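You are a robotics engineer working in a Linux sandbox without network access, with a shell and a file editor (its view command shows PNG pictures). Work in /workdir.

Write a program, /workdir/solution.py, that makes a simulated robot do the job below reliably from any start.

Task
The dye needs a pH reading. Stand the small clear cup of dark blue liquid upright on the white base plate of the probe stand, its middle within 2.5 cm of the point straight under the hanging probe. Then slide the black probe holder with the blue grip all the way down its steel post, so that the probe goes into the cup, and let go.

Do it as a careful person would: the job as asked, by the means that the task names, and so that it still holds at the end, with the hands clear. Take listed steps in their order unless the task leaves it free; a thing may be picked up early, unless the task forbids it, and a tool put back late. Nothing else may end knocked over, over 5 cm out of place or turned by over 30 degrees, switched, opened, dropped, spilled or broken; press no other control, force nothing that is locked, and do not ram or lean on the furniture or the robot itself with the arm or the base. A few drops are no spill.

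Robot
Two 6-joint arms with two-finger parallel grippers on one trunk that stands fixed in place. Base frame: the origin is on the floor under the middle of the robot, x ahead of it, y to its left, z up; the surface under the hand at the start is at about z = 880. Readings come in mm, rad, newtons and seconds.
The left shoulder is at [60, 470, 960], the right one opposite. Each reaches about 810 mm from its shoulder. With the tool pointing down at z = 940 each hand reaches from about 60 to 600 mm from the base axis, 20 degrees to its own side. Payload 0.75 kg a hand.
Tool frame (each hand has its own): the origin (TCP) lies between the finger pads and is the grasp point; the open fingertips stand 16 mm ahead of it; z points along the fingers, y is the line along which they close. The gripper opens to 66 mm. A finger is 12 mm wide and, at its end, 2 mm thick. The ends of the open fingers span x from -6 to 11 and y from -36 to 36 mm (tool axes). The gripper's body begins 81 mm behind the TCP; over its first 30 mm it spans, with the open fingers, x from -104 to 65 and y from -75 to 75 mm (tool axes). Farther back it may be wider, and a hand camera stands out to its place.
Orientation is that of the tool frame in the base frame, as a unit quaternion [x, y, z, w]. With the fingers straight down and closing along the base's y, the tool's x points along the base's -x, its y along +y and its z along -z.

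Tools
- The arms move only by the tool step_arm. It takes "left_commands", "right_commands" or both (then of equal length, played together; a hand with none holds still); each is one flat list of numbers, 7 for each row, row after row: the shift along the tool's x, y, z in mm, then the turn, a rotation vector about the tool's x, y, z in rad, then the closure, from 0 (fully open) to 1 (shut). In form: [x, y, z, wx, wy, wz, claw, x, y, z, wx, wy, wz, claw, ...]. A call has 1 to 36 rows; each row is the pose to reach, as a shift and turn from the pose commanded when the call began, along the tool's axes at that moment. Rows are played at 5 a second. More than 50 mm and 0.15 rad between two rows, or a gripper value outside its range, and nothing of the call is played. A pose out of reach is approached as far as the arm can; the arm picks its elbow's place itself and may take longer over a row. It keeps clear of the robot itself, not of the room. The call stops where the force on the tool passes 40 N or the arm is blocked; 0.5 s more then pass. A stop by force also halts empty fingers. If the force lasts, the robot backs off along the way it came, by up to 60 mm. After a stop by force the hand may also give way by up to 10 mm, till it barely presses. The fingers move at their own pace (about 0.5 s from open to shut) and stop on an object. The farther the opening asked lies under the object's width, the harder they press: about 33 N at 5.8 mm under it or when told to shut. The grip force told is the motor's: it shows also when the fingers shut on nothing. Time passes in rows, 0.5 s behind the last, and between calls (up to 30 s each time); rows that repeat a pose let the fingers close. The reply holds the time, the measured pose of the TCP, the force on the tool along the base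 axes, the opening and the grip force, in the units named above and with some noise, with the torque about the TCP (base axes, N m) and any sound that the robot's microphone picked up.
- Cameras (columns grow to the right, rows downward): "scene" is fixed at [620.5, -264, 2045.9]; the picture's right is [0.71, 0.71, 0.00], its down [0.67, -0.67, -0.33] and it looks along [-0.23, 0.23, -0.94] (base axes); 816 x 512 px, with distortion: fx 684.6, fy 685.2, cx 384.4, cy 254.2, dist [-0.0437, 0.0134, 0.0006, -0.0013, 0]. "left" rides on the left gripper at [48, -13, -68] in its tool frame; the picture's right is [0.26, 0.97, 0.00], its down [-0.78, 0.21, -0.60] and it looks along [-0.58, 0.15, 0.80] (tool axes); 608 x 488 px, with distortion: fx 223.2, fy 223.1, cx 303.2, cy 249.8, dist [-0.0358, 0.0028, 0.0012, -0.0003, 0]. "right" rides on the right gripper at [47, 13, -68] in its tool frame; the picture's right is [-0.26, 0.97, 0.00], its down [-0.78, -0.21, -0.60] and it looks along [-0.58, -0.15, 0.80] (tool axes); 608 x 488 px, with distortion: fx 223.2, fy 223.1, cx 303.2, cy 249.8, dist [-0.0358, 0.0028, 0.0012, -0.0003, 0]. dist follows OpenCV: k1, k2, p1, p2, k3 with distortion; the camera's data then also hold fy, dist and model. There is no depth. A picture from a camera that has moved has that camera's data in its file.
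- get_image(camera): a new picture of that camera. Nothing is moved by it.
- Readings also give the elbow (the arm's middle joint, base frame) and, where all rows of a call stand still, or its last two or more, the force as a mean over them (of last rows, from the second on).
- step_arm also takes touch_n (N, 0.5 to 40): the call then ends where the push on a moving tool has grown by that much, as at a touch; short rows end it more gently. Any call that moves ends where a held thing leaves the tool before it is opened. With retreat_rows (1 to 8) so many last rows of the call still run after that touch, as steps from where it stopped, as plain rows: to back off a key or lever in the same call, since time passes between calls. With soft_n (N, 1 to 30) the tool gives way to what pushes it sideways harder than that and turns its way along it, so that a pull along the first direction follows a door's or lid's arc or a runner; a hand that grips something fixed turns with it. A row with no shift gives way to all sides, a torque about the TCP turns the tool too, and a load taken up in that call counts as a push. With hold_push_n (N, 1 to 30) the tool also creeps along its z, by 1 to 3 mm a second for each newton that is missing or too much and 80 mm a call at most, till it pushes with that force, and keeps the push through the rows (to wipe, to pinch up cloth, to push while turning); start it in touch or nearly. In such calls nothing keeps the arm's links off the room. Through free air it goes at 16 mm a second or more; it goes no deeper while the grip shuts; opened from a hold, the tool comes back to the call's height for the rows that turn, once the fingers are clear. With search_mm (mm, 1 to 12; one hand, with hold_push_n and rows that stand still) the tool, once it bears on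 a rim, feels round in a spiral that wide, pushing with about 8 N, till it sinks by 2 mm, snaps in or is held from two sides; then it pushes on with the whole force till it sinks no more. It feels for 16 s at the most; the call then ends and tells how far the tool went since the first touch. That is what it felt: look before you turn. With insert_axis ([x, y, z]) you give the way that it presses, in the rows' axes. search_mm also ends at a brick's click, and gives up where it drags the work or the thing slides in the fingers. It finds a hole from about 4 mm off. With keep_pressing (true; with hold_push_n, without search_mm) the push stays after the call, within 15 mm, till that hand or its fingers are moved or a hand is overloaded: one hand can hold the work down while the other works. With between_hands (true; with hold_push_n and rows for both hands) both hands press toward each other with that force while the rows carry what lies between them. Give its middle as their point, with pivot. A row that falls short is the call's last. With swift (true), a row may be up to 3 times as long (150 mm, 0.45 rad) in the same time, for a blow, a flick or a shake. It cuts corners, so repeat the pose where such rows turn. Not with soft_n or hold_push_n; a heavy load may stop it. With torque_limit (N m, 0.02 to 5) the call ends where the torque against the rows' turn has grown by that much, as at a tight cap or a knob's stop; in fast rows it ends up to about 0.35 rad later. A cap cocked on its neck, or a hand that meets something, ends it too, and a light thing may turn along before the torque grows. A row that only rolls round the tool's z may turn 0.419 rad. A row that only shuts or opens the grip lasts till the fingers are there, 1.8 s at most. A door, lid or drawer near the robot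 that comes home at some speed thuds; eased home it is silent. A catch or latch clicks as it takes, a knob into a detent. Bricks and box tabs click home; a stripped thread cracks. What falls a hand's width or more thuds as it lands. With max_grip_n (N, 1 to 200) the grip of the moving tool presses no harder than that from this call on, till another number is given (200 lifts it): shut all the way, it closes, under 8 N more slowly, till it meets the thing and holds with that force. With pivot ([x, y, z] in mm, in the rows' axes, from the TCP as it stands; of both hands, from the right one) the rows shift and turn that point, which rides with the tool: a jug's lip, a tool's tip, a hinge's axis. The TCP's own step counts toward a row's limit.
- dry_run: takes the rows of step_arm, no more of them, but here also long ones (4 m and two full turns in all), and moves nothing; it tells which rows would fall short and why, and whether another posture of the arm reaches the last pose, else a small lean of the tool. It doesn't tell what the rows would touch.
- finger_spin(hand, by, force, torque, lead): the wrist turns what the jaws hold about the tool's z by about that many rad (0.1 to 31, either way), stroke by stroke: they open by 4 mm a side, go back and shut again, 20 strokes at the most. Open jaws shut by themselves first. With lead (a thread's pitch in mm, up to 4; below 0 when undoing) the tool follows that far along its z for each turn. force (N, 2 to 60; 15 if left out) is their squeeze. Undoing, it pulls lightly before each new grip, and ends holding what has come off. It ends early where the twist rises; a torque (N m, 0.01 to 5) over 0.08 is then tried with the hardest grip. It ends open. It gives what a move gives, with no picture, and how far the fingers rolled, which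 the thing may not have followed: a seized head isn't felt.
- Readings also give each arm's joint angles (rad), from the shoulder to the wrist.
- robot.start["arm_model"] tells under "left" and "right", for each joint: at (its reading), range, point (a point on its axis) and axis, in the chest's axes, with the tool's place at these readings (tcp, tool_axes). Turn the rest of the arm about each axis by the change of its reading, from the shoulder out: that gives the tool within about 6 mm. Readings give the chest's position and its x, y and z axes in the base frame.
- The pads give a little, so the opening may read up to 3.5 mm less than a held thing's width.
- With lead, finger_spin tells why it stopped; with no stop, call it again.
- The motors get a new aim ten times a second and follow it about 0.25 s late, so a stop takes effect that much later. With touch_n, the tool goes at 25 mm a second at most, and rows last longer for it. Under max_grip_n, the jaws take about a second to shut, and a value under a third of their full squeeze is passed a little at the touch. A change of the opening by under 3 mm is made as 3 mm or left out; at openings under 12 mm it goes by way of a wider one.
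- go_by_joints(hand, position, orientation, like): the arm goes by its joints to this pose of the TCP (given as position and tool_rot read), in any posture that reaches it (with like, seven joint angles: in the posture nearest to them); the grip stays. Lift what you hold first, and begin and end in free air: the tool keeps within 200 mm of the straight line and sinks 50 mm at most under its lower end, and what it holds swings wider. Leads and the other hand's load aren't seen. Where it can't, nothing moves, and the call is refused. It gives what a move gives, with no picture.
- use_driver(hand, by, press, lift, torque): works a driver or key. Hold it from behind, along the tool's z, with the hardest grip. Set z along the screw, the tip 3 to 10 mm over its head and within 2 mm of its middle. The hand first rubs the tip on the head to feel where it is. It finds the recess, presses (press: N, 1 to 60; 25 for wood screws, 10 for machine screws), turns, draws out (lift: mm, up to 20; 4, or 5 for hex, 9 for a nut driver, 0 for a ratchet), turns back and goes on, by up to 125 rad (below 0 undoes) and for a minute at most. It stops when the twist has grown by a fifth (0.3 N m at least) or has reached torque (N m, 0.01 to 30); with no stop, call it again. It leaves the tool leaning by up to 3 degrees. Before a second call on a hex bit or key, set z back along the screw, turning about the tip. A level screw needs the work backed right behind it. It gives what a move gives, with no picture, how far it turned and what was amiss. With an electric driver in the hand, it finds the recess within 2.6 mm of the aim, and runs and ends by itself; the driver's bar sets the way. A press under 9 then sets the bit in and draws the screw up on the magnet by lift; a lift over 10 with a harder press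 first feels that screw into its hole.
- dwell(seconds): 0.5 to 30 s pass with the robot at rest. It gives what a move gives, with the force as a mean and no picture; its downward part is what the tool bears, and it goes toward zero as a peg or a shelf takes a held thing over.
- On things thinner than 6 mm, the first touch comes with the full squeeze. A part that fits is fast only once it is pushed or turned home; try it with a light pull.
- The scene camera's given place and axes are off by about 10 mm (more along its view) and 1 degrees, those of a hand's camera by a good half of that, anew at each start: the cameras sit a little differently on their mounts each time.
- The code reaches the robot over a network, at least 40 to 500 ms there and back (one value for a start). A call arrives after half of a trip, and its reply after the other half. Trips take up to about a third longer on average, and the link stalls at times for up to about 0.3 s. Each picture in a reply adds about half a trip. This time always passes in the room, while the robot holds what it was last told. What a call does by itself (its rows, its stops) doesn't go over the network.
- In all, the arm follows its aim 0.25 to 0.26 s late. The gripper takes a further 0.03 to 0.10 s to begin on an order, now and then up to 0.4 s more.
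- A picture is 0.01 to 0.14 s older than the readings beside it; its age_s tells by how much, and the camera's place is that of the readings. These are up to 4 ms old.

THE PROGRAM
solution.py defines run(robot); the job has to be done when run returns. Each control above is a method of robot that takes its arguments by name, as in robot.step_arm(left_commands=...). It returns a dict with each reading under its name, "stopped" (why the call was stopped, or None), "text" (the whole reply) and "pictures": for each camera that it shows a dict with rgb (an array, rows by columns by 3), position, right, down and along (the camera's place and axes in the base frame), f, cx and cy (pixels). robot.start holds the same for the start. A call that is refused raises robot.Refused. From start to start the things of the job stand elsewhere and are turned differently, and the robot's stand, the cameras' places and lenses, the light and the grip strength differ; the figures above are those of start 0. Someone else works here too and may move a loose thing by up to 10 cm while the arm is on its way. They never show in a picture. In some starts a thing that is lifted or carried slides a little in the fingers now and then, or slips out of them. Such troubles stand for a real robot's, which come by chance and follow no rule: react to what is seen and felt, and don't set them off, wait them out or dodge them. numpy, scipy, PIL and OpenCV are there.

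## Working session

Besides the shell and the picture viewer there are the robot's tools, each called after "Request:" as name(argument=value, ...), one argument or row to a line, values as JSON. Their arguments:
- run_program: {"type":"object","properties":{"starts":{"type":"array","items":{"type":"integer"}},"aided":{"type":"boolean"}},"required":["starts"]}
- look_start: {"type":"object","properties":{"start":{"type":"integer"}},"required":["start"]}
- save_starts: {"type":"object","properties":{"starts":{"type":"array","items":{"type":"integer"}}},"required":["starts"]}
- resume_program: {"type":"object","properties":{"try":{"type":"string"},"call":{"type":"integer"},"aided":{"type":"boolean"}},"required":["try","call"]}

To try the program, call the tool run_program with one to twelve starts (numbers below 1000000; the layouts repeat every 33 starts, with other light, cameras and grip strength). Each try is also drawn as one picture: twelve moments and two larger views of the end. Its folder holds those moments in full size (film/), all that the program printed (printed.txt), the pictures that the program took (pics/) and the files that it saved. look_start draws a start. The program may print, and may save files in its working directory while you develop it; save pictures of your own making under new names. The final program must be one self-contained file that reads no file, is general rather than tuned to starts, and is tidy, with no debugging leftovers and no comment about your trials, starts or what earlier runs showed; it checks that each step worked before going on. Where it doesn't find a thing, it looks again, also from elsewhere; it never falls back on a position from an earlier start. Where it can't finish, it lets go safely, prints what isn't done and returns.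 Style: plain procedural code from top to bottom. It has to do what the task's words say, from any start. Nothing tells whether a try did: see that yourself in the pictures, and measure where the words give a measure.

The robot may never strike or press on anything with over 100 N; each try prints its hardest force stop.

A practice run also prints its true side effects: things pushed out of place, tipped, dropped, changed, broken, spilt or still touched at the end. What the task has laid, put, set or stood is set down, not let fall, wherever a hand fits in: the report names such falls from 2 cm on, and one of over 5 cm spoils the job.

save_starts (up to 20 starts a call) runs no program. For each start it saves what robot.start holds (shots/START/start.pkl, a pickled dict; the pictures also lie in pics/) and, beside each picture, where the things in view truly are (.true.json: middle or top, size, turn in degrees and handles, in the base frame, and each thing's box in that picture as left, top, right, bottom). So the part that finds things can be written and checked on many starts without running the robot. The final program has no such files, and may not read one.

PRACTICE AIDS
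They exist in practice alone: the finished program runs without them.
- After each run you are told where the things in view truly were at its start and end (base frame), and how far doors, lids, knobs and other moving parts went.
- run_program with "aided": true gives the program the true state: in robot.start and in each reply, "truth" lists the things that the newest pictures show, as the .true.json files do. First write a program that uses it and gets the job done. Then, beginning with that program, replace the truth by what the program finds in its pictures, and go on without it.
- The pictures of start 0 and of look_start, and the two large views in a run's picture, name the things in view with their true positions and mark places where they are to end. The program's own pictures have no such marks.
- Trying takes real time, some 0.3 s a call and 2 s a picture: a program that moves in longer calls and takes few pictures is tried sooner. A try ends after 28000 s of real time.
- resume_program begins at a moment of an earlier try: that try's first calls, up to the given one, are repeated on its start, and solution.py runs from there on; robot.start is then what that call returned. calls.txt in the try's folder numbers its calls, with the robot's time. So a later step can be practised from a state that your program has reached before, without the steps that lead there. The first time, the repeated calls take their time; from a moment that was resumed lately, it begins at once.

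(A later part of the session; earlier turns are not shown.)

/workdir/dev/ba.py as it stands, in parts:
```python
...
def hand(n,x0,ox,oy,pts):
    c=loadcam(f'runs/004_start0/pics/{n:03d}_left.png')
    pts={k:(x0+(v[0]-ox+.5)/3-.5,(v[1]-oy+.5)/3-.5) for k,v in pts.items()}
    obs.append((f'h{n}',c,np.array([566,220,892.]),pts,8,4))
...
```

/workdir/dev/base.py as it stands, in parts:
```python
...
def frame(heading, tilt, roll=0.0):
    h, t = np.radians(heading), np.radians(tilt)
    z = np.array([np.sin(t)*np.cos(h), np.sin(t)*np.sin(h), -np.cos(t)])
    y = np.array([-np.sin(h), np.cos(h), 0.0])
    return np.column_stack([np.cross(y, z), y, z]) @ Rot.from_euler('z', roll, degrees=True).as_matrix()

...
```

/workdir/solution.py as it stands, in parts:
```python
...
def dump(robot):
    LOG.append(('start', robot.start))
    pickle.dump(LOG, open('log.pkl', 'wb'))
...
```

View /workdir/pics/a.png

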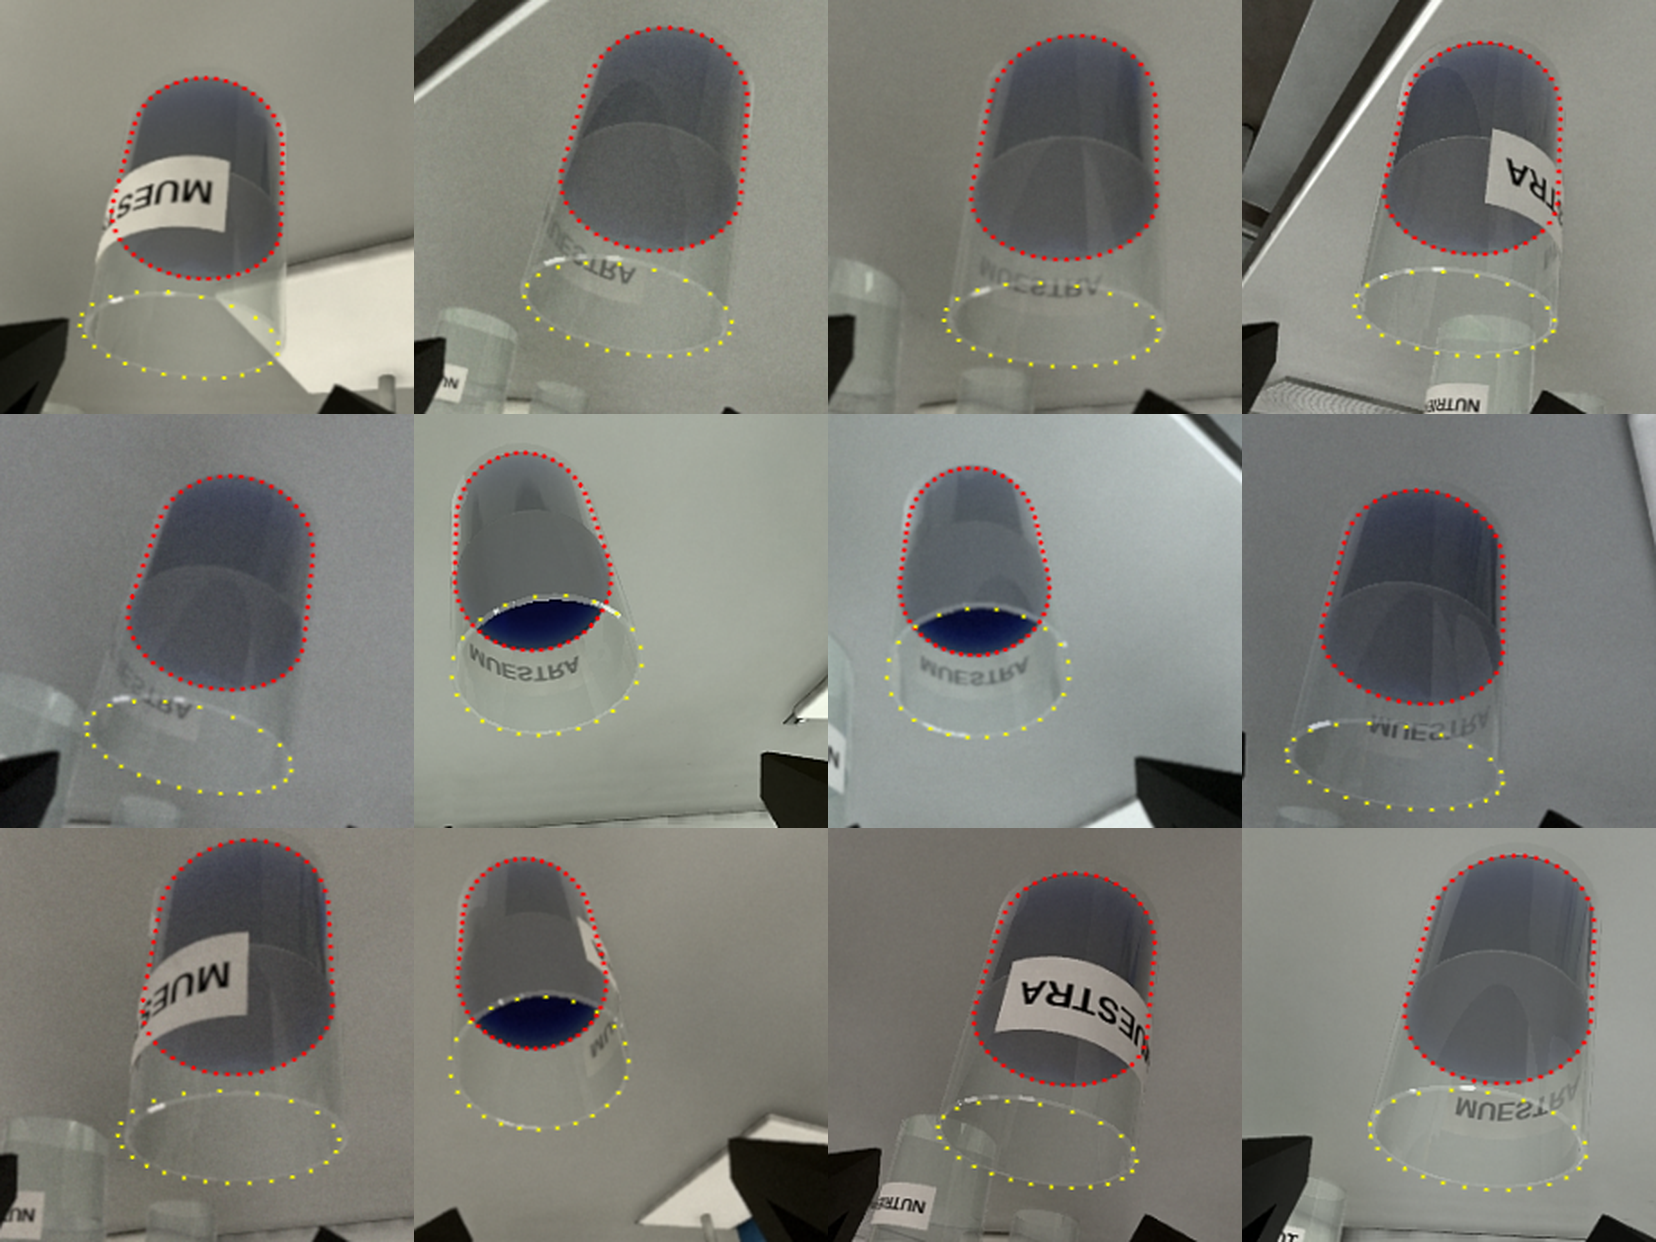

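```bash
cd /workdir; cat > dev/main.py <<'E'
"""Stand the cup of dark blue dye under the pH probe, then slide the probe holder down its post.

The cup is wider than the gripper opens, so it is carried by a pinch on its rim. The arms' readings are
some millimetres and degrees off, so every approach is steered by outlines fitted in the hand's pictures.
Lengths are in mm; headings, tilts and yaws are in degrees.
"""
import cv2
import numpy as np
from scipy.optimize import least_squares
from scipy.spatial.transform import Rotation

DEG = np.pi / 180
UP = np.array([0.0, 0.0, 1.0])
RANDOM = np.random.default_rng(0)

TABLE = 880.0
OPENING = 66.0
FINGERTIP = np.array([9.0, 0.0, 16.0])
CUP_HEIGHT = 85.0
RIM_RADIUS = 33.5
CARRY_HEIGHT = 25.0
LEFT_REACH = 705.0

# The stand's frame: origin on the plate under the probe, x toward the post, z up.
PLATE_HEIGHT = 12.0
GRIP_POINT = np.array([39.0, -50.0, 291.0])
TRAVEL = 122.0

# Which end of its friction band each joint rests at when it has only sagged under the arm's weight.
SAGGED = np.array([0.0, 1.0, 0.0, 0.0, 0.0, 0.0, 0.0])


class Trouble(Exception):
    """A step did not work; the message tells what was seen or felt."""


# ---------------------------------------------------------------- geometry

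def turn(vector):
    return Rotation.from_rotvec(vector).as_matrix()


def turn_of(matrix):
    return Rotation.from_matrix(matrix).as_rotvec()


def level(heading):
    return np.array([np.cos(heading * DEG), np.sin(heading * DEG), 0.0])


def attitude(heading, tilt, roll=0.0, lean=0.0):
    """Tool axes with the fingers tilted from straight down toward a heading."""
    ahead, left = level(heading), level(heading + 90)
    down = np.column_stack([-ahead, left, -UP])
    return turn(ahead * lean * DEG) @ turn(-left * tilt * DEG) @ down @ turn(UP * roll * DEG)


def at_stand(job, point):
    """A point of the stand's frame in the base frame."""
    return job['stand'] + turn(UP * job['yaw'] * DEG) @ point


def from_stand(job, point):
    """A point of the base frame in the stand's frame."""
    return (point - job['stand']) @ turn(UP * job['yaw'] * DEG)


# ---------------------------------------------------------------- moving the arms

def make_arm(robot, side):
    arm = {'robot': robot, 'side': side, 'sign': 1 if side == 'left' else -1, 'reading': robot.start,
           'model': robot.start['arm_model'][side], 'slack': SAGGED, 'claw': 0.0, 'held': None,
           'skew': np.zeros(3), 'skew_doubt': 3.0, 'mount': None, 'mount_match': 0.0, 'flipped': False}
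    arm['home'] = pose(arm)
    return arm


def read(arm, name):
    return np.array(arm['reading'][arm['side'] + '_' + name], float)


def pose(arm):
    """The TCP and the tool axes, the latter corrected by the skew that the camera has shown."""
    return read(arm, 'position'), Rotation.from_quat(read(arm, 'tool_rot')).as_matrix() @ turn(arm['skew'])


def from_shoulder(arm, place):
    """Level distance and heading from the arm's shoulder to a place."""
    x, y, _ = place - arm['robot'].start['chest position'] - arm['model']['point'][1]
    return np.hypot(x, y), np.arctan2(y, x) / DEG


def kinematics(arm, angles):
    """TCP, tool axes and Jacobian at these joint angles."""
    model, start = arm['model'], arm['robot'].start
    rotation, shift = np.array(start['chest axes'], float).T, np.array(start['chest position'], float)
    points, axes = [], []
    for axis, point, change in zip(np.array(model['axis']), np.array(model['point']), angles - model['at']):
        points.append(rotation @ point + shift)
        axes.append(rotation @ axis)
        step = turn(axis * change)
        shift = shift + rotation @ (point - step @ point)
        rotation = rotation @ step
    tcp = rotation @ model['tcp'] + shift
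    jacobian = np.vstack([np.cross(axes, tcp - points).T, 200 * np.array(axes).T])
    return tcp, rotation @ Rotation.from_matrix(np.array(model['tool_axes']).T).as_matrix(), jacobian


def solve_joints(arm, angles, position, rotation):
    low, high = np.array(arm['model']['range']).T
    for _ in range(60):
        p, r, jacobian = kinematics(arm, angles)
        error = np.r_[position - p, 200 * turn_of(rotation @ r.T)]
        if np.linalg.norm(error) < 0.05:
            break
        step = np.linalg.solve(jacobian.T @ jacobian + 100 * np.eye(7), jacobian.T @ error)
        angles = np.clip(angles + step / max(1, np.abs(step).max() / 0.3), low, high)
    return angles


def give(arm, position):
    """Sag and half width of the friction band of each joint (rad); the shoulder's grow with the reach."""
    reach = from_shoulder(arm, position)[0]
    return SAGGED * -5.3e-5 * reach, np.array([0.004, 3.6e-5 * reach, 1e-9, 0.009, 0.003, 0.0055, 0.0035])


def glide(arm, position, rotation, stride, pressing=False):
    """One straight move, with each joint's command led by its sag and friction. Returns why it stopped."""
    here, now = pose(arm)
    shift, spin = position - here, turn_of(rotation @ now.T)
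    count = int(np.ceil(max(np.linalg.norm(shift) / stride, np.linalg.norm(spin) / 0.09, 1)))
    first = angles = read(arm, 'joint angles')
    first_p, first_r, _ = kinematics(arm, angles)
    slack = arm['slack']
    sag, band = give(arm, here)
    aim_p, aim_r, _ = kinematics(arm, angles + sag + band * slack)
    rows = [np.r_[np.zeros(6), arm['claw']]]
    for share in np.arange(1, count + 1) / count:
        before = angles
        angles = solve_joints(arm, angles, first_p + shift * share, turn(spin * share) @ first_r)
        slack = np.where(np.abs(angles - before) > 0.001, np.sign(angles - before), np.clip(slack, -1, 1))
        sag, band = give(arm, here + shift * share)
        p, r, _ = kinematics(arm, angles + sag + band * slack)
        row = np.r_[aim_r.T @ (p - aim_p), turn_of(aim_r.T @ r), arm['claw']]
        jump = row - rows[-1]
        pieces = int(max(np.linalg.norm(jump[:3]) / 48, np.linalg.norm(jump[3:6]) / 0.14)) + 1
        rows += list(np.linspace(rows[-1], row, pieces + 1)[1:])
        if len(rows) > 32:
            break
    arm['reading'] = arm['robot'].step_arm(**{arm['side'] + '_commands': np.ravel(rows[1:37]).tolist()})
    reached = read(arm, 'joint angles')
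    lag = slack + (angles - reached) / band
    if arm['reading']['stopped']:
        arm['slack'] = SAGGED
    elif pressing:
        arm['slack'] = lag
    else:
        arm['slack'] = np.where((reached - first) * slack > 0.005, slack, np.clip(lag, -1, 1))
    return arm['reading']['stopped']


def move(arm, position, rotation, within=6.0, stride=30.0):
    """Glide until the readings show the pose; a held cup has to stay in the fingers on the way."""
    stops = 0
    for _ in range(6):
        stops += bool(glide(arm, position, rotation, stride))
        if arm['held'] is not None and read(arm, 'width') < 1.5:
            arm['held'] = None
            raise Trouble('the cup slipped out of the fingers')
        here, now = pose(arm)
        miss = max(np.linalg.norm(here - position), 70 * np.linalg.norm(turn_of(rotation @ now.T)))
        if miss < within or stops > 1:
            break
    if miss > within + 6:
        raise Trouble(f"the {arm['side']} hand stays {miss:.0f} mm from where it should go")


def set_fingers(arm, width, force=200):
    arm['claw'] = 1 - width / OPENING
    arm['reading'] = arm['robot'].step_arm(**{arm['side'] + '_commands': [0, 0, 0, 0, 0, 0, arm['claw']] * 3},
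                                           max_grip_n=force)
    return read(arm, 'width')


def flip_wrist(arm, position, rotation):
    """Change to the wrist's other posture on the way to a pose in free air."""
    before = read(arm, 'joint angles')
    like = np.r_[before[:4], (0.0, 0.6, 0.0) if arm['flipped'] else (1.5, -0.9, 0.0)]
    arm['reading'] = arm['robot'].go_by_joints(hand=arm['side'], position=position.tolist(), like=like.tolist(),
                                               orientation=Rotation.from_matrix(rotation).as_quat().tolist())
    arm.update(slack=SAGGED, skew_doubt=3.0, flipped=read(arm, 'joint angles')[5] < 0)
    if np.linalg.norm(pose(arm)[0] - position) > 30:
        raise Trouble('the wrist did not turn over')


# ---------------------------------------------------------------- shapes and their colours

BLUE, CYAN, BRIGHT = np.array([[-0.5, -0.5, 1.0], [-1.0, 0.5, 0.5], [0.5, 0.5, 0.0]])


def box(xs, ys, zs):
    return np.array([[x, y, z] for x in xs for y in ys for z in zs], float)


def barrel(bottom, top):
    """Points round two level circles, each given by its radius and height."""
    return np.array([radius * level(a) + z * UP for radius, z in (bottom, top) for a in np.arange(0, 360, 7.5)])


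def part(corners, count, *cues, cut=-np.inf):
    """A convex body, the number of samples on its outline above the height cut, and the colour steps expected
    from outside to inside, each scaled by a clear step's size."""
    return {'corners': corners, 'count': count, 'cues': np.array([cues[0], cues[-1]]), 'cut': cut}


def holder(drop):
    """Blue grip, black bar and probe, slid down by drop."""
    return [part(box((32, 47.6), (-73.5, -17.2), (284.7, 297.9)) - drop * UP, 36, BLUE / 0.2),
            part(box((-14, 125.3), (-15, 15), (279.4, 302.6)) - drop * UP, 24, -BRIGHT / 0.4),
            part(barrel((5.8, 140), (5.8, 279)) - drop * UP, 24, CYAN / 0.1)]


PLATE = [part(box((-70.4, 149.2), (-78.8, 78.8), (-5.3, 0)), 70, BRIGHT / 0.15)]
# The liquid, measured from the middle of the cup's rim.
CUP = [part(barrel((30, 2 - CUP_HEIGHT), (32, 38 - CUP_HEIGHT)), 60, BLUE / 0.04, -BRIGHT / 0.12)]
# The ends of the open fingers in the tool frame.
FINGERS = [part(np.array([[9.1, 33, 16.4], [-1, 33, 16.1], [14.5, 44.8, -10], [-9.9, 35.3, -10]]) * [1, side, 1],
                40, -BRIGHT / 0.3, cut=-9) for side in (1, -1)]


# ---------------------------------------------------------------- fitting shapes to pictures
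# A state is a thing's place, its turn, and the skew of the camera about the TCP (both rotation vectors).
# A belief is a state with the square root of its covariance.

def belief(place, spread, turned=np.zeros(3), turn_doubt=(0, 0, 0), skew_doubt=0.0):
    return {'state': np.r_[place, turned, 0, 0, 0],
            'root': np.diag(np.r_[np.broadcast_to(spread, 3), np.array(turn_doubt) * DEG, [skew_doubt * DEG] * 3])}


def loosen(old, spread, skew_doubt):
    """A belief after the hand has moved on."""
    added = np.diag(np.r_[[spread] * 3, 0, 0, 0, [skew_doubt * DEG] * 3] ** 2)
    values, vectors = np.linalg.eigh(old['root'] @ old['root'].T + added)
    return {'state': old['state'], 'root': vectors * np.sqrt(np.maximum(values, 0))}


def make_view(picture, centre, pivot, skew, hide_fingers):
    """A white-balanced picture with a fourth channel that is 0 where the black fingers hide the room."""
    rgb = cv2.GaussianBlur(picture['rgb'].astype(np.float32), (0, 0), 0.8)
    rgb /= np.median(rgb[rgb.min(axis=2) >= np.median(rgb.min(axis=2))], axis=0) * 0.85
    black = np.pad((rgb.max(axis=2) < 0.33) & hide_fingers, 1, constant_values=True)
    labels = cv2.connectedComponents(black.astype(np.uint8))[1]
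    hidden = cv2.dilate((labels == labels[0, 0]).astype(np.uint8), np.ones((5, 5)))[1:-1, 1:-1]
    u, _, v = np.linalg.svd(np.column_stack([picture['right'], picture['down'], picture['along']]))
    return {'image': np.dstack([rgb, 1 - hidden]).astype(np.float32), 'lens': picture,
            'centre': np.array(centre, float), 'axes': u @ v, 'pivot': np.array(pivot, float), 'skew': skew}


def project(view, states, points):
    """Pixels of a thing's points, one row for each state."""
    states, lens = np.atleast_2d(states), view['lens']
    world = points @ turn(states[:, 3:6]).transpose(0, 2, 1) + states[:, None, :3]
    seen = ((world - view['pivot']) @ turn(view['skew'] + states[:, 6:]) + view['pivot'] - view['centre']) @ view['axes']
    x, y = np.moveaxis(np.clip(seen[..., :2] / np.maximum(seen[..., 2:], 1), -2.5, 2.5), -1, 0)
    k1, k2, p1, p2, k3 = lens['dist']
    r = x * x + y * y
    scale = 1 + r * (k1 + r * (k2 + r * k3))
    return np.stack([lens['f'] * (x * scale + 2 * p1 * x * y + p2 * (r + 2 * x * x)) + lens['cx'],
                     lens['fy'] * (y * scale + 2 * p2 * x * y + p1 * (r + 2 * y * y)) + lens['cy']], axis=-1)


def outline(view, state, parts):
    """Points on the parts' silhouettes, with their outward normals in the picture and their colour cues."""
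    points, normals, cues = [], [], []
    for one in parts:
        pixels = project(view, state, one['corners'])[0]
        ring = cv2.convexHull(pixels.astype(np.float32), returnPoints=False).ravel()
        ring = np.r_[ring, ring[0]]
        run = np.r_[0, np.cumsum(np.linalg.norm(np.diff(pixels[ring], axis=0), axis=1))]
        at = (np.arange(one['count']) + 0.5) / one['count'] * run[-1]
        here, there = (np.column_stack([np.interp(s, run, c) for c in one['corners'][ring].T]) for s in (at, at + 0.01))
        along = project(view, state, there)[0] - project(view, state, here)[0]
        along /= np.linalg.norm(along, axis=1, keepdims=True) + 1e-12
        keep = here[:, 2] > one['cut']
        points.append(here[keep])
        normals.append(along[keep, ::-1] * [1, -1])
        cues.append(np.tile(one['cues'], (keep.sum(), 1, 1)))
    return np.vstack(points), np.vstack(normals), np.vstack(cues)


def contrast(view, pixels, normals, cues, gap):
    """The colour steps across outline samples, and which of the samples are in plain view."""
    inner, outer = (cv2.remap(view['image'], (pixels + side * gap * normals).astype(np.float32), None, cv2.INTER_LINEAR)
                    for side in (-1, 1))
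    clear = inner[..., 3] * outer[..., 3] > 0.99
    return np.einsum('hnc,nkc->khn', (inner - outer)[..., :3], cues) * clear, clear


def rate(view, parts, state):
    """Support for a state (score), the share of its outline in view (seen) and the support there (match)."""
    points, normals, cues = outline(view, state, parts)
    steps, clear = contrast(view, project(view, state, points), normals, cues, 3.0)
    score = np.tanh(steps.min(axis=0)).mean()
    return {'score': score, 'seen': clear.mean(), 'match': score / max(clear.mean(), 0.15)}


def search(view, parts, prior, count, gaps):
    """The best supported of many states drawn from a belief, in ever narrower rounds."""
    best = np.zeros((1, 9))
    for narrowing, gap in enumerate(gaps):
        drawn = best[RANDOM.integers(len(best), size=count)] + RANDOM.normal(size=(count, 9)) * 1.3 * 0.3 ** narrowing
        points, normals, cues = outline(view, prior['state'] + prior['root'] @ best[0], parts)
        steps, _ = contrast(view, project(view, prior['state'] + drawn @ prior['root'].T, points), normals, cues, gap)
        scores = np.tanh(steps.min(axis=0)).mean(axis=1) - 0.002 * (drawn ** 2).sum(axis=1)
        best = drawn[np.argsort(-scores)[:20]]
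    return scores.max(), best[0]


def locate(view, parts, prior):
    """Update a belief from a picture: a coarse search, then the outline is snapped to the nearest edges."""
    mean, root = prior['state'], prior['root']
    _, best = search(view, parts, prior, 3000, (8, 6, 4))
    for reach in (8, 5, 3, 2.5):
        points, normals, cues = outline(view, mean + root @ best, parts)
        offsets = np.arange(-reach, reach + 0.1, 0.25)
        pixels = project(view, mean + root @ best, points) + offsets[:, None, None] * normals
        strength = contrast(view, pixels, normals, cues, 1.0)[0].mean(axis=0) * (1 - 0.3 * (offsets[:, None] / reach) ** 2)
        peak = strength.argmax(axis=0)
        edges = pixels[peak, np.arange(len(points))]
        weight = np.tanh(np.maximum(strength.max(axis=0), 0)) * (np.abs(offsets[peak]) < reach) * np.sqrt(20 / len(points))

        def misfit(trial):
            miss = ((project(view, mean + root @ trial, points)[0] - edges) * normals).sum(axis=1)
            return np.r_[weight * miss / (1 + (4 * miss / reach) ** 2) ** 0.25, trial]

        fit = least_squares(misfit, best, x_scale='jac', max_nfev=20)
        best = fit.x
    state = mean + root @ best
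    return {'state': state, 'root': root @ np.linalg.cholesky(np.linalg.inv(fit.jac.T @ fit.jac)), **rate(view, parts, state)}


def scan(view, parts, prior, xs, ys, yaws=(0,)):
    """Locate a thing that may stand anywhere on a grid of offsets from the belief."""
    rough = []
    for x in xs:
        for y in ys:
            for yaw in yaws:
                cell = {'state': prior['state'] + [x, y, 0, 0, 0, yaw * DEG, 0, 0, 0], 'root': prior['root']}
                score, best = search(view, parts, cell, 200, (5, 5))
                cell['state'] = cell['state'] + cell['root'] @ best * [1, 1, 0, 0, 0, 1, 0, 0, 0]
                rough.append((score, cell))
    rough.sort(key=lambda pair: -pair[0])
    return max((locate(view, parts, cell) for _, cell in rough[:5]), key=lambda found: found['score'])


# ---------------------------------------------------------------- looking

def scene_view(robot):
    picture = robot.get_image(camera='scene')['pictures']['scene']
    return make_view(picture, picture['position'], picture['position'], np.zeros(3), False)


def hand_view(arm):
    """A picture from the hand at rest. The open fingertips in it tell where the camera sits on the hand."""
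    arm['reading'] = arm['robot'].dwell(seconds=0.5)
    picture = arm['robot'].get_image(camera=arm['side'])['pictures'][arm['side']]
    tcp, axes = read(arm, 'position'), Rotation.from_quat(read(arm, 'tool_rot')).as_matrix()
    if arm['mount_match'] < 0.9 and read(arm, 'width') > OPENING - 1.5:
        view = make_view(picture, picture['position'], tcp, np.zeros(3), False)
        found = locate(view, FINGERS, belief(tcp, 6, turn_of(axes)))
        if found['match'] > max(arm['mount_match'], 0.7):
            arm.update(mount=axes.T @ (view['centre'] - found['state'][:3]), mount_match=found['match'])
    if arm['mount'] is None:
        raise Trouble(f"the {arm['side']} camera does not show its fingertips")
    return make_view(picture, tcp + axes @ arm['mount'], tcp, axes @ arm['skew'], True)


def learn_skew(arm, found):
    """Move the skew that a fit has shown into the arm's own correction."""
    arm['skew'] = arm['skew'] + Rotation.from_quat(read(arm, 'tool_rot')).inv().apply(found['state'][6:])
    arm['skew_doubt'] = min(np.linalg.norm(found['root'][6:], axis=1).max() / DEG + 0.8, 3.0)
    found['state'][6:] = 0


def find(arm, name, parts, prior, yaws, enough):
    """Search the table in the scene picture, and failing that from the hand at several places."""
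    xs, ys = range(290, 760, 45), range(-450, 500, 45)
    found = scan(scene_view(arm['robot']), parts, prior, xs, ys, yaws)
    for y, heading in ((330, -15), (130, -30), (330, 20)):
        if found['score'] > enough:
            break
        move(arm, np.array([300, y, 1200.0]), attitude(heading, 25), within=15)
        found = scan(scene_view(arm['robot']), parts, prior, xs, ys, yaws)
        if found['score'] <= enough:
            found = scan(hand_view(arm), parts, loosen(prior, 6, arm['skew_doubt']), xs, ys, yaws)
    if found['score'] <= enough:
        raise Trouble(f'the {name} is nowhere to be seen')
    return found['state']


def find_things(arm, job):
    """Rough places of the stand and the cup, as far as they are not known."""
    if job['stand'] is None:
        prior = belief((TABLE + PLATE_HEIGHT) * UP, (16, 16, 6), turn_doubt=(0, 0, 8), skew_doubt=0.5)
        state = find(arm, 'probe stand', PLATE + holder(job['drop'])[:2], prior, (-25, 0, 25), 0.45)
        job.update(stand=state[:3], yaw=state[5] / DEG)
    if job['cup'] is None:
        job['cup'] = find(arm, 'cup', CUP, belief((TABLE + CUP_HEIGHT) * UP, (16, 16, 4)), (0,), 0.3)[:3]


def see_stand(arm, job, view, spread):
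    """Place the stand relative to the hand as it is now."""
    prior = belief(job['stand'], spread, UP * job['yaw'] * DEG, skew_doubt=arm['skew_doubt'])
    found = locate(view, PLATE + holder(job['drop']), prior)
    if found['match'] < 0.55:
        raise Trouble('the stand is not where the hand looks for it')
    job['stand'] = found['state'][:3]
    learn_skew(arm, found)
    view['skew'] = Rotation.from_quat(read(arm, 'tool_rot')).apply(arm['skew'])


def cup_offset(job, view):
    """How far from the point under the probe the cup stands on the plate; infinite if it is not seen near it."""
    found = locate(view, CUP, belief(at_stand(job, CUP_HEIGHT * UP), (14, 14, 1.5)))
    if found['match'] < 0.45:
        return np.inf
    job['cup'] = found['state'][:3]
    return np.linalg.norm(from_stand(job, job['cup'])[:2])


def inspect_plate(arm, job):
    """Look at the stand from in front of it. Returns the cup's offset from its goal."""
    move(arm, at_stand(job, [-135, -25, 165]), attitude(job['yaw'] - 12, 48), within=10)
    view = hand_view(arm)
    see_stand(arm, job, view, (15, 15, 9))
    return cup_offset(job, view)


# ---------------------------------------------------------------- handling the cup

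def pinch_pose(arm, rim, heading, tilt):
    """The pose with the cup's wall between the fingertips, on the side that faces the other arm."""
    rotation = attitude(heading, tilt, lean=2 * arm['sign'])
    depth = np.interp(tilt, [20, 35, 48, 57], [23, 20, 16, 13])
    tip = rim - depth * UP + 8 * level(heading) - arm['sign'] * RIM_RADIUS * level(heading + 90)
    return tip - rotation @ FINGERTIP, rotation


def approach_cup(arm, job, heading, tilt):
    """Close in on the cup look by look, until the fingertips hang just over its wall."""
    found = None
    for back, aside in ((200, 33), (130, 33), (70, 20), (0, 0)):
        position, rotation = pinch_pose(arm, job['cup'], heading, tilt)
        if back:
            move(arm, position - back * rotation[:, 2] + aside * arm['sign'] * level(heading + 90), rotation, 2 + back / 25)
        else:
            set_fingers(arm, 32)
            move(arm, position + 36 * UP, rotation, within=2.5, stride=15)
        view = hand_view(arm)
        if found is None:
            around = range(-135, 140, 45)
            found = scan(view, CUP, belief(job['cup'], (18, 18, 9), skew_doubt=arm['skew_doubt']), around, around)
            if found['score'] < 0.45:
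                job['cup'] = None
                raise Trouble('the cup is not where it was seen')
            if np.linalg.norm(found['state'][:2] - job['cup'][:2]) > 50:
                job['cup'] = found['state'][:3]
                raise Trouble('the cup stands somewhere else now')
        else:
            found = locate(view, CUP, loosen(found, 1.2, 0.25))
            if found['match'] < (0.45 if back else 0.25):
                raise Trouble('the cup is no longer in front of the hand')
        job['cup'] = found['state'][:3]
        learn_skew(arm, found)


def take_cup(arm, job, heading, tilt):
    """Pinch the rim and lift the cup a little."""
    approach_cup(arm, job, heading, tilt)
    position, rotation = pinch_pose(arm, job['cup'], heading, tilt)
    move(arm, position + 24 * UP, rotation, within=3, stride=5)
    for height in (12, 4, 0):
        stopped = glide(arm, position + height * UP, rotation, stride=4)
        if stopped or pose(arm)[0][2] > position[2] + height + 6:
            raise Trouble('the fingers met something on their way over the rim')
    if not 1.5 < set_fingers(arm, 0) < 12:
        raise Trouble('the fingers did not shut on the wall of the cup')
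    here, now = pose(arm)
    arm['held'] = {'rim': now.T @ (job['cup'] - here), 'axis': now.T @ UP, 'rotation': rotation, 'heading': heading,
                   'ground': job['cup'][2] - CUP_HEIGHT}
    clear_plate = job['stand'][2] - PLATE_HEIGHT + CARRY_HEIGHT
    on_plate = over_plate(job, job['cup'], 0)
    carry(arm, job, np.r_[job['cup'][:2], arm['held']['ground'] + CARRY_HEIGHT - on_plate * PLATE_HEIGHT], heading)
    see_held_cup(arm, hand_view(arm))


def over_plate(job, place, margin):
    x, y, _ = from_stand(job, place)
    return -70 - margin < x < 150 + margin and abs(y) < 80 + margin


def see_held_cup(arm, view):
    """Measure how the cup hangs in the fingers. Returns its tilt."""
    held, (here, now) = arm['held'], pose(arm)
    prior = belief(here + now @ held['rim'], 4, np.cross(UP, now @ held['axis']), turn_doubt=(4, 4, 0))
    found = locate(view, CUP, prior)
    if found['match'] < 0.35:
        raise Trouble('the cup does not hang in the fingers as it should')
    held.update(rim=now.T @ (found['state'][:3] - here), axis=now.T @ turn(found['state'][3:6]) @ UP)
    return np.linalg.norm(found['state'][3:5]) / DEG


def held_pose(arm, foot, heading):
    """The pose of the hand that brings the lowest point of the held cup to a height and its middle over a place."""
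    held = arm['held']
    rotation = turn(UP * (heading - held['heading']) * DEG) @ held['rotation']
    axis = rotation @ held['axis']
    lowest = rotation @ held['rim'] - CUP_HEIGHT * axis - 32 * np.hypot(axis[0], axis[1]) * UP
    return foot - lowest, rotation


def carry(arm, job, foot, heading, within=3.0):
    try:
        move(arm, *held_pose(arm, foot, heading), within=within, stride=14)
    finally:
        here, now = pose(arm)
        if arm['held'] is not None:
            job['cup'] = np.r_[(here + now @ arm['held']['rim'])[:2], job['cup'][2]]
        else:
            job['cup'] = np.r_[(here + now @ (FINGERTIP + [0, arm['sign'] * RIM_RADIUS, 0]))[:2], job['cup'][2]]


def set_down(arm, job, foot, heading):
    """Lower the cup until the ground stops the hand, let go and back away."""
    position, rotation = held_pose(arm, foot, heading)
    move(arm, position + 5 * UP, rotation, within=3, stride=5)
    for depth in range(1, 20, 3):
        stopped = glide(arm, position - depth * UP, rotation, stride=2, pressing=True)
        if stopped or depth > 1 and pose(arm)[0][2] > position[2] - depth + 3.5:
            break
    job['cup'] = foot + CUP_HEIGHT * UP
    arm['held'] = None
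    back_off(arm)


def back_off(arm):
    """Let go, rise clear of the rim and draw back from the work."""
    here, now = pose(arm)
    if arm['flipped']:
        set_fingers(arm, 50)
        move(arm, here - 130 * now[:, 2], now, within=12, stride=15)
    elif here[2] < TABLE + 190:
        if read(arm, 'width') < 25:
            set_fingers(arm, 28)
        move(arm, here + 28 * UP, now, within=5, stride=6)
        move(arm, here + 28 * UP - 110 * now[:, 2], now, within=12, stride=20)
    set_fingers(arm, OPENING)


def go_home(arm):
    if np.linalg.norm(pose(arm)[0] - arm['home'][0]) > 60:
        move(arm, *arm['home'], within=25)


def bring_cup_nearer(arm, other, job):
    """With the right hand, stand the cup in front of and beside the stand, where the left hand reaches it."""
    go_home(other)
    spot = at_stand(job, [-150, -150, -PLATE_HEIGHT])
    while from_shoulder(other, spot)[0] < LEFT_REACH - 65:
        spot[1] -= 5
    distance, heading = from_shoulder(arm, job['cup'])
    tilt = np.interp(max(distance, from_shoulder(arm, spot)[0]), [590, 670, 705, 750], [20, 38, 48, 57])
    take_cup(arm, job, heading, tilt)
    spot[2] = arm['held']['ground']
    heading = from_shoulder(arm, spot)[1]
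    carry(arm, job, spot + CARRY_HEIGHT * UP, heading)
    see_held_cup(arm, hand_view(arm))
    set_down(arm, job, spot, heading)
    go_home(arm)


def bring_cup_under_probe(arm, job):
    """With the left hand, carry the cup low to the plate's corner, over the plate, and set it down."""
    distance, heading = from_shoulder(arm, job['cup'])
    take_cup(arm, job, heading + 12, np.interp(distance, [LEFT_REACH, 750], [48, 57]))
    heading, height = job['yaw'] - 12, CARRY_HEIGHT - PLATE_HEIGHT
    if not over_plate(job, job['cup'], 0):
        gate = at_stand(job, [-120, -85, 0])
        gate[2] = arm['held']['ground'] + CARRY_HEIGHT
        carry(arm, job, gate, heading)
        view = hand_view(arm)
        see_stand(arm, job, view, 5)
        see_held_cup(arm, view)
        carry(arm, job, at_stand(job, [-100, -70, height]), heading)
        carry(arm, job, at_stand(job, [-50, -35, height]), heading)
    carry(arm, job, at_stand(job, [-3, 0, height]), heading)
    see_held_cup(arm, hand_view(arm))
    set_down(arm, job, at_stand(job, [-3, 0, 0]), heading)


def place_cup(left, right, job):
    find_things(left, job)
    to_left, to_right = from_shoulder(left, job['cup'])[0], from_shoulder(right, job['cup'])[0]
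    if to_left > max(LEFT_REACH, to_right):
        bring_cup_nearer(right, left, job)
    go_home(right)
    if inspect_plate(left, job) > 15:
        bring_cup_under_probe(left, job)
        if inspect_plate(left, job) > 15:
            raise Trouble('the cup does not stand under the probe')


# ---------------------------------------------------------------- sliding the holder

def see_holder(arm, job, view):
    """Measure how far the holder has been slid down."""
    prior = belief(job['stand'], (1.5, 1.5, 15), UP * job['yaw'] * DEG)
    found = locate(view, holder(job['drop']), prior)
    if found['match'] < 0.45:
        raise Trouble('the probe holder is not where the hand looks for it')
    job['drop'] += job['stand'][2] - found['state'][2]


def lower_probe(arm, job):
    """Take the blue grip between level fingers, slide it down until it stops, and let go."""
    rotation = attitude(job['yaw'], 90, roll=-90)
    move(arm, at_stand(job, [-190, 20, 270]), attitude(job['yaw'] - 20, 60), within=15)
    flip_wrist(arm, at_stand(job, GRIP_POINT - [160, 0, 0]), rotation)
    view = hand_view(arm)
    see_stand(arm, job, view, (10, 14, 6))
    if cup_offset(job, view) > 20:
        raise Trouble('the cup no longer stands under the probe')
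    move(arm, at_stand(job, GRIP_POINT - [70, 0, job['drop']]), rotation, within=4, stride=20)
    see_stand(arm, job, hand_view(arm), 3)
    grip = at_stand(job, GRIP_POINT - job['drop'] * UP)
    move(arm, grip, rotation, within=2.5, stride=15)
    if not 10 < set_fingers(arm, 0, force=14) < 20:
        raise Trouble('the fingers did not shut on the blue grip')
    top, rest = pose(arm)[0], TRAVEL - job['drop']
    for depth in np.r_[np.arange(15, rest - 10, 35), rest - 5, rest + np.arange(4, 25, 5)]:
        stopped = glide(arm, top - depth * UP, rotation, stride=5, pressing=depth > rest - 10)
        slid = top[2] - pose(arm)[0][2]
        if stopped or slid < depth - (9 if depth > rest else 25):
            break
    job['drop'] += slid
    back_off(arm)
    view = hand_view(arm)
    see_stand(arm, job, view, 4)
    see_holder(arm, job, view)
    if job['drop'] < TRAVEL - 5:
        raise Trouble(f"the holder is only {job['drop']:.0f} mm down")
    return cup_offset(job, view)


# ---------------------------------------------------------------- the job

def recover(arm, job):
    """After trouble: set down what is held, get clear of the work and bring the wrist back to its usual posture."""
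    if arm['held'] is not None:
        ground = job['stand'][2] if over_plate(job, job['cup'], 0) else arm['held']['ground']
        here, now = pose(arm)
        ahead = now[:, 2]
        set_down(arm, job, np.r_[job['cup'][:2], ground], np.arctan2(ahead[1], ahead[0]) / DEG)
    else:
        back_off(arm)
    if arm['flipped']:
        move(arm, at_stand(job, GRIP_POINT - [160, 0, 0]), pose(arm)[1], within=15)
        flip_wrist(arm, at_stand(job, [-190, 20, 270]), attitude(job['yaw'] - 20, 60))


def run(robot):
    left, right = make_arm(robot, 'left'), make_arm(robot, 'right')
    job = {'stand': None, 'yaw': 0.0, 'cup': None, 'drop': 0.0}
    for _ in range(8):
        try:
            place_cup(left, right, job)
            offset = lower_probe(left, job)
            print(f"Done: the cup stands {offset:.0f} mm from under the probe, the holder is {job['drop']:.0f} mm down.")
            return
        except (Trouble, robot.Refused) as trouble:
            print(f'Trouble: {trouble}.')
        for arm in (left, right):
            try:
                recover(arm, job)
            except (Trouble, robot.Refused) as trouble:
                print(f'Trouble while getting clear: {trouble}.')
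    print('Not done.')
E
cat > dev/spy.py <<'E'


# ======== development wrapper (not part of the final program)
import pickle as _pk, time as _time
_LOG, _TXT, _STATE = [], [], {}
np.set_printoptions(suppress=True, precision=1, linewidth=220)
def _say(*a): _TXT.append(' '.join(str(x) for x in a))
def _wrap(name, after=None, before=None):
    f = globals()[name]
    def g(*a, **k):
        if before: before(*a, **k)
        r = f(*a, **k)
        if after: after(r, *a, **k)
        return r
    globals()[name] = g
def _glide(r, arm, position, rotation, stride, pressing=False):
    p, R = pose(arm)
    _say('   glide t', arm['reading']['t'], arm['side'][0], p, 'err', p - position, '%.1f' % (np.linalg.norm(turn_of(rotation @ R.T)) / DEG), 'F', read(arm, 'contact_force').round(), 'w', read(arm, 'width'), 'P' if pressing else '', r or '')
def _locate(r, view, parts, prior):
    if _STATE.get('scan'): return
    name = {60: 'cup', 70: 'stand', 36: 'holder', 40: 'fingers'}[parts[0]['count']]
    _say('  locate', name, r['state'][:3], 'd', (r['state'] - prior['state'])[:3], 'turn', r['state'][3:6] / DEG, 'skew', (view['skew'] + r['state'][6:]) / DEG, 'score %.2f seen %.2f match %.2f' % (r['score'], r['seen'], r['match']), '#%d' % len(_LOG))
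    _LOG.append({'view': {k: v for k, v in view.items() if k not in ('image', 'lens')}, 'pic': _STATE['n'], 'parts': parts, 'prior': {k: prior[k].copy() for k in ('state', 'root')}, 'state': r['state'].copy(), 'name': name})
def _scan_after(r, view, parts, prior, *a, **k):
    _STATE['scan'] = False; _locate(r, view, parts, prior)
_wrap('glide', _glide); _wrap('locate', _locate)
_wrap('scan', _scan_after, lambda *a, **k: _STATE.update(scan=True))
_wrap('set_fingers', lambda r, arm, *a, **k: _say('  fingers', a, r, read(arm, 'grip_force'), pose(arm)[0], arm['reading']['stopped'] or ''))
for _n in ('take_cup', 'set_down', 'back_off', 'inspect_plate', 'bring_cup_nearer', 'bring_cup_under_probe', 'lower_probe', 'recover', 'flip_wrist', 'go_home', 'find_things'):
    _wrap(_n, None, lambda *a, _n=_n, **k: _say(_n))
_run = run
def run(robot):
    global print
    import builtins
    def print(*a): builtins.print(*a); _say('PRINT', *a)
    pics = []; get = robot.get_image
    class Spy:
        def __getattr__(self, k): return getattr(robot, k)
        def get_image(self, camera):
            r = get(camera=camera); p = r['pictures'][camera]
            pics.append({**p, 'rgb': cv2.imencode('.png', p['rgb'])[1]}); _STATE['n'] = len(pics) - 1
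            for t in r.get('truth', []):
                if t['name'] == 'sample cup': _say('      TRUE cup', t['centre'], 'tilt', t['tilt'], t['foot_top_z'])
            return r
    try: _run(Spy())
    finally:
        open('spy.txt', 'w').write('\n'.join(_TXT)); _pk.dump((_LOG, pics), open('spy.pkl', 'wb'))
E
cat dev/main.py dev/spy.py > solution.py; python3 -c "import solution"
```

```text
(no output)
```

Request:
run_program(
  starts=[3,23],
  aided=true,
)

```text
start 3: the program ran to its end; ended at 547 s after 361 calls; force stops 0; side effects: none; picture: runs/012_start3/film.png
truly, at the start (base frame, mm): sample cup middle [513.0, -34.0, 923.0], turned 71.0 degrees; pH meter stand top [566.0, 120.0, 892.0], turned -90.0 degrees; pH electrode arm middle [614.0, 115.0, 1174.0], slid to 0.0 (shut 0.0, open 122.0); buffer bottle cap middle [466.0, 660.0, 1043.0], turned -90.0 degrees; buffer bottle middle [466.0, 660.0, 964.0], turned -90.0 degrees; flower food jug middle [496.0, -320.0, 950.0], turned -90.0 degrees; buffer cup middle [504.0, 320.0, 923.0], turned -90.0 degrees; pH meter power switch middle [642.0, 501.0, 963.0], turned to 0.0 degrees (shut 0.0, open 90.0); pH meter calibrate button middle [642.0, 429.0, 959.0], slid to -0.0 (shut 0.0, open 4.0)
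truly, at the end (base frame, mm): sample cup middle [542.0, 122.0, 935.0], turned -131.0 degrees; pH meter stand top [566.0, 120.0, 892.0], turned -90.0 degrees; pH electrode arm middle [614.0, 115.0, 1056.0], slid to 118.1 (shut 0.0, open 122.0); flower food jug middle [496.0, -320.0, 950.0], turned -90.0 degrees; buffer cup middle [504.0, 320.0, 923.0], turned -90.0 degrees
truly, parts that move: pH electrode arm slides from 0 (shut) to 122 (open) mm: 0 at the start, 0 to 122 on the way, 118.1 at the end; pH meter power switch turns from 0 (shut) to 90 (open) degrees: 0 at the start, 0 to 0 on the way, 0 at the end; pH meter calibrate button slides from 0 (shut) to 4 (open) mm: -0 at the start, -0 to -0 on the way, -0 at the end
Trouble: the stand is not where the hand looks for it.
Trouble: the stand is not where the hand looks for it.
Trouble: the stand is not where the hand looks for it.
Trouble: the stand is not where the hand looks for it.
Trouble: the stand is not where the hand looks for it.
Trouble: the stand is not where the hand looks for it.
Trouble: the holder is only 116 mm down.
Trouble: the cup does not stand under the probe.
Not done.

start 23: the program ran to its end; ended at 146 s after 110 calls; force stops 0; side effects: none; picture: runs/012_start23/film.png
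truly, at the start (base frame, mm): sample cup middle [591.0, -204.0, 923.0], turned 84.0 degrees; pH meter stand top [566.0, 120.0, 892.0], turned -90.0 degrees; pH electrode arm middle [614.0, 115.0, 1174.0], slid to 0.0 (shut 0.0, open 122.0); buffer bottle middle [466.0, 660.0, 964.0], turned -90.0 degrees; flower food jug middle [496.0, -320.0, 950.0], turned -90.0 degrees; buffer cup middle [416.0, 220.0, 923.0], turned -90.0 degrees; pH meter power switch middle [642.0, 501.0, 963.0], turned to 0.0 degrees (shut 0.0, open 90.0); pH meter calibrate button middle [642.0, 429.0, 959.0], slid to -0.0 (shut 0.0, open 4.0)
truly, at the end (base frame, mm): sample cup middle [571.0, 119.0, 935.0], turned 144.0 degrees; pH meter stand top [566.0, 120.0, 892.0], turned -90.0 degrees; pH electrode arm middle [614.0, 115.0, 1052.0], slid to 122.0 (shut 0.0, open 122.0); buffer cup middle [416.0, 220.0, 923.0], turned -90.0 degrees; flower food jug middle [496.0, -320.0, 950.0], turned -90.0 degrees; pH meter calibrate button middle [642.0, 429.0, 959.0], slid to -0.0 (shut 0.0, open 4.0)
truly, parts that move: pH electrode arm slides from 0 (shut) to 122 (open) mm: 0 at the start, 0 to 122 on the way, 122 at the end; pH meter power switch turns from 0 (shut) to 90 (open) degrees: 0 at the start, 0 to 0 on the way, 0 at the end; pH meter calibrate button slides from 0 (shut) to 4 (open) mm: -0 at the start, -0 to -0 on the way, -0 at the end
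Done: the cup stands 7 mm from under the probe, the holder is 117 mm down.
```

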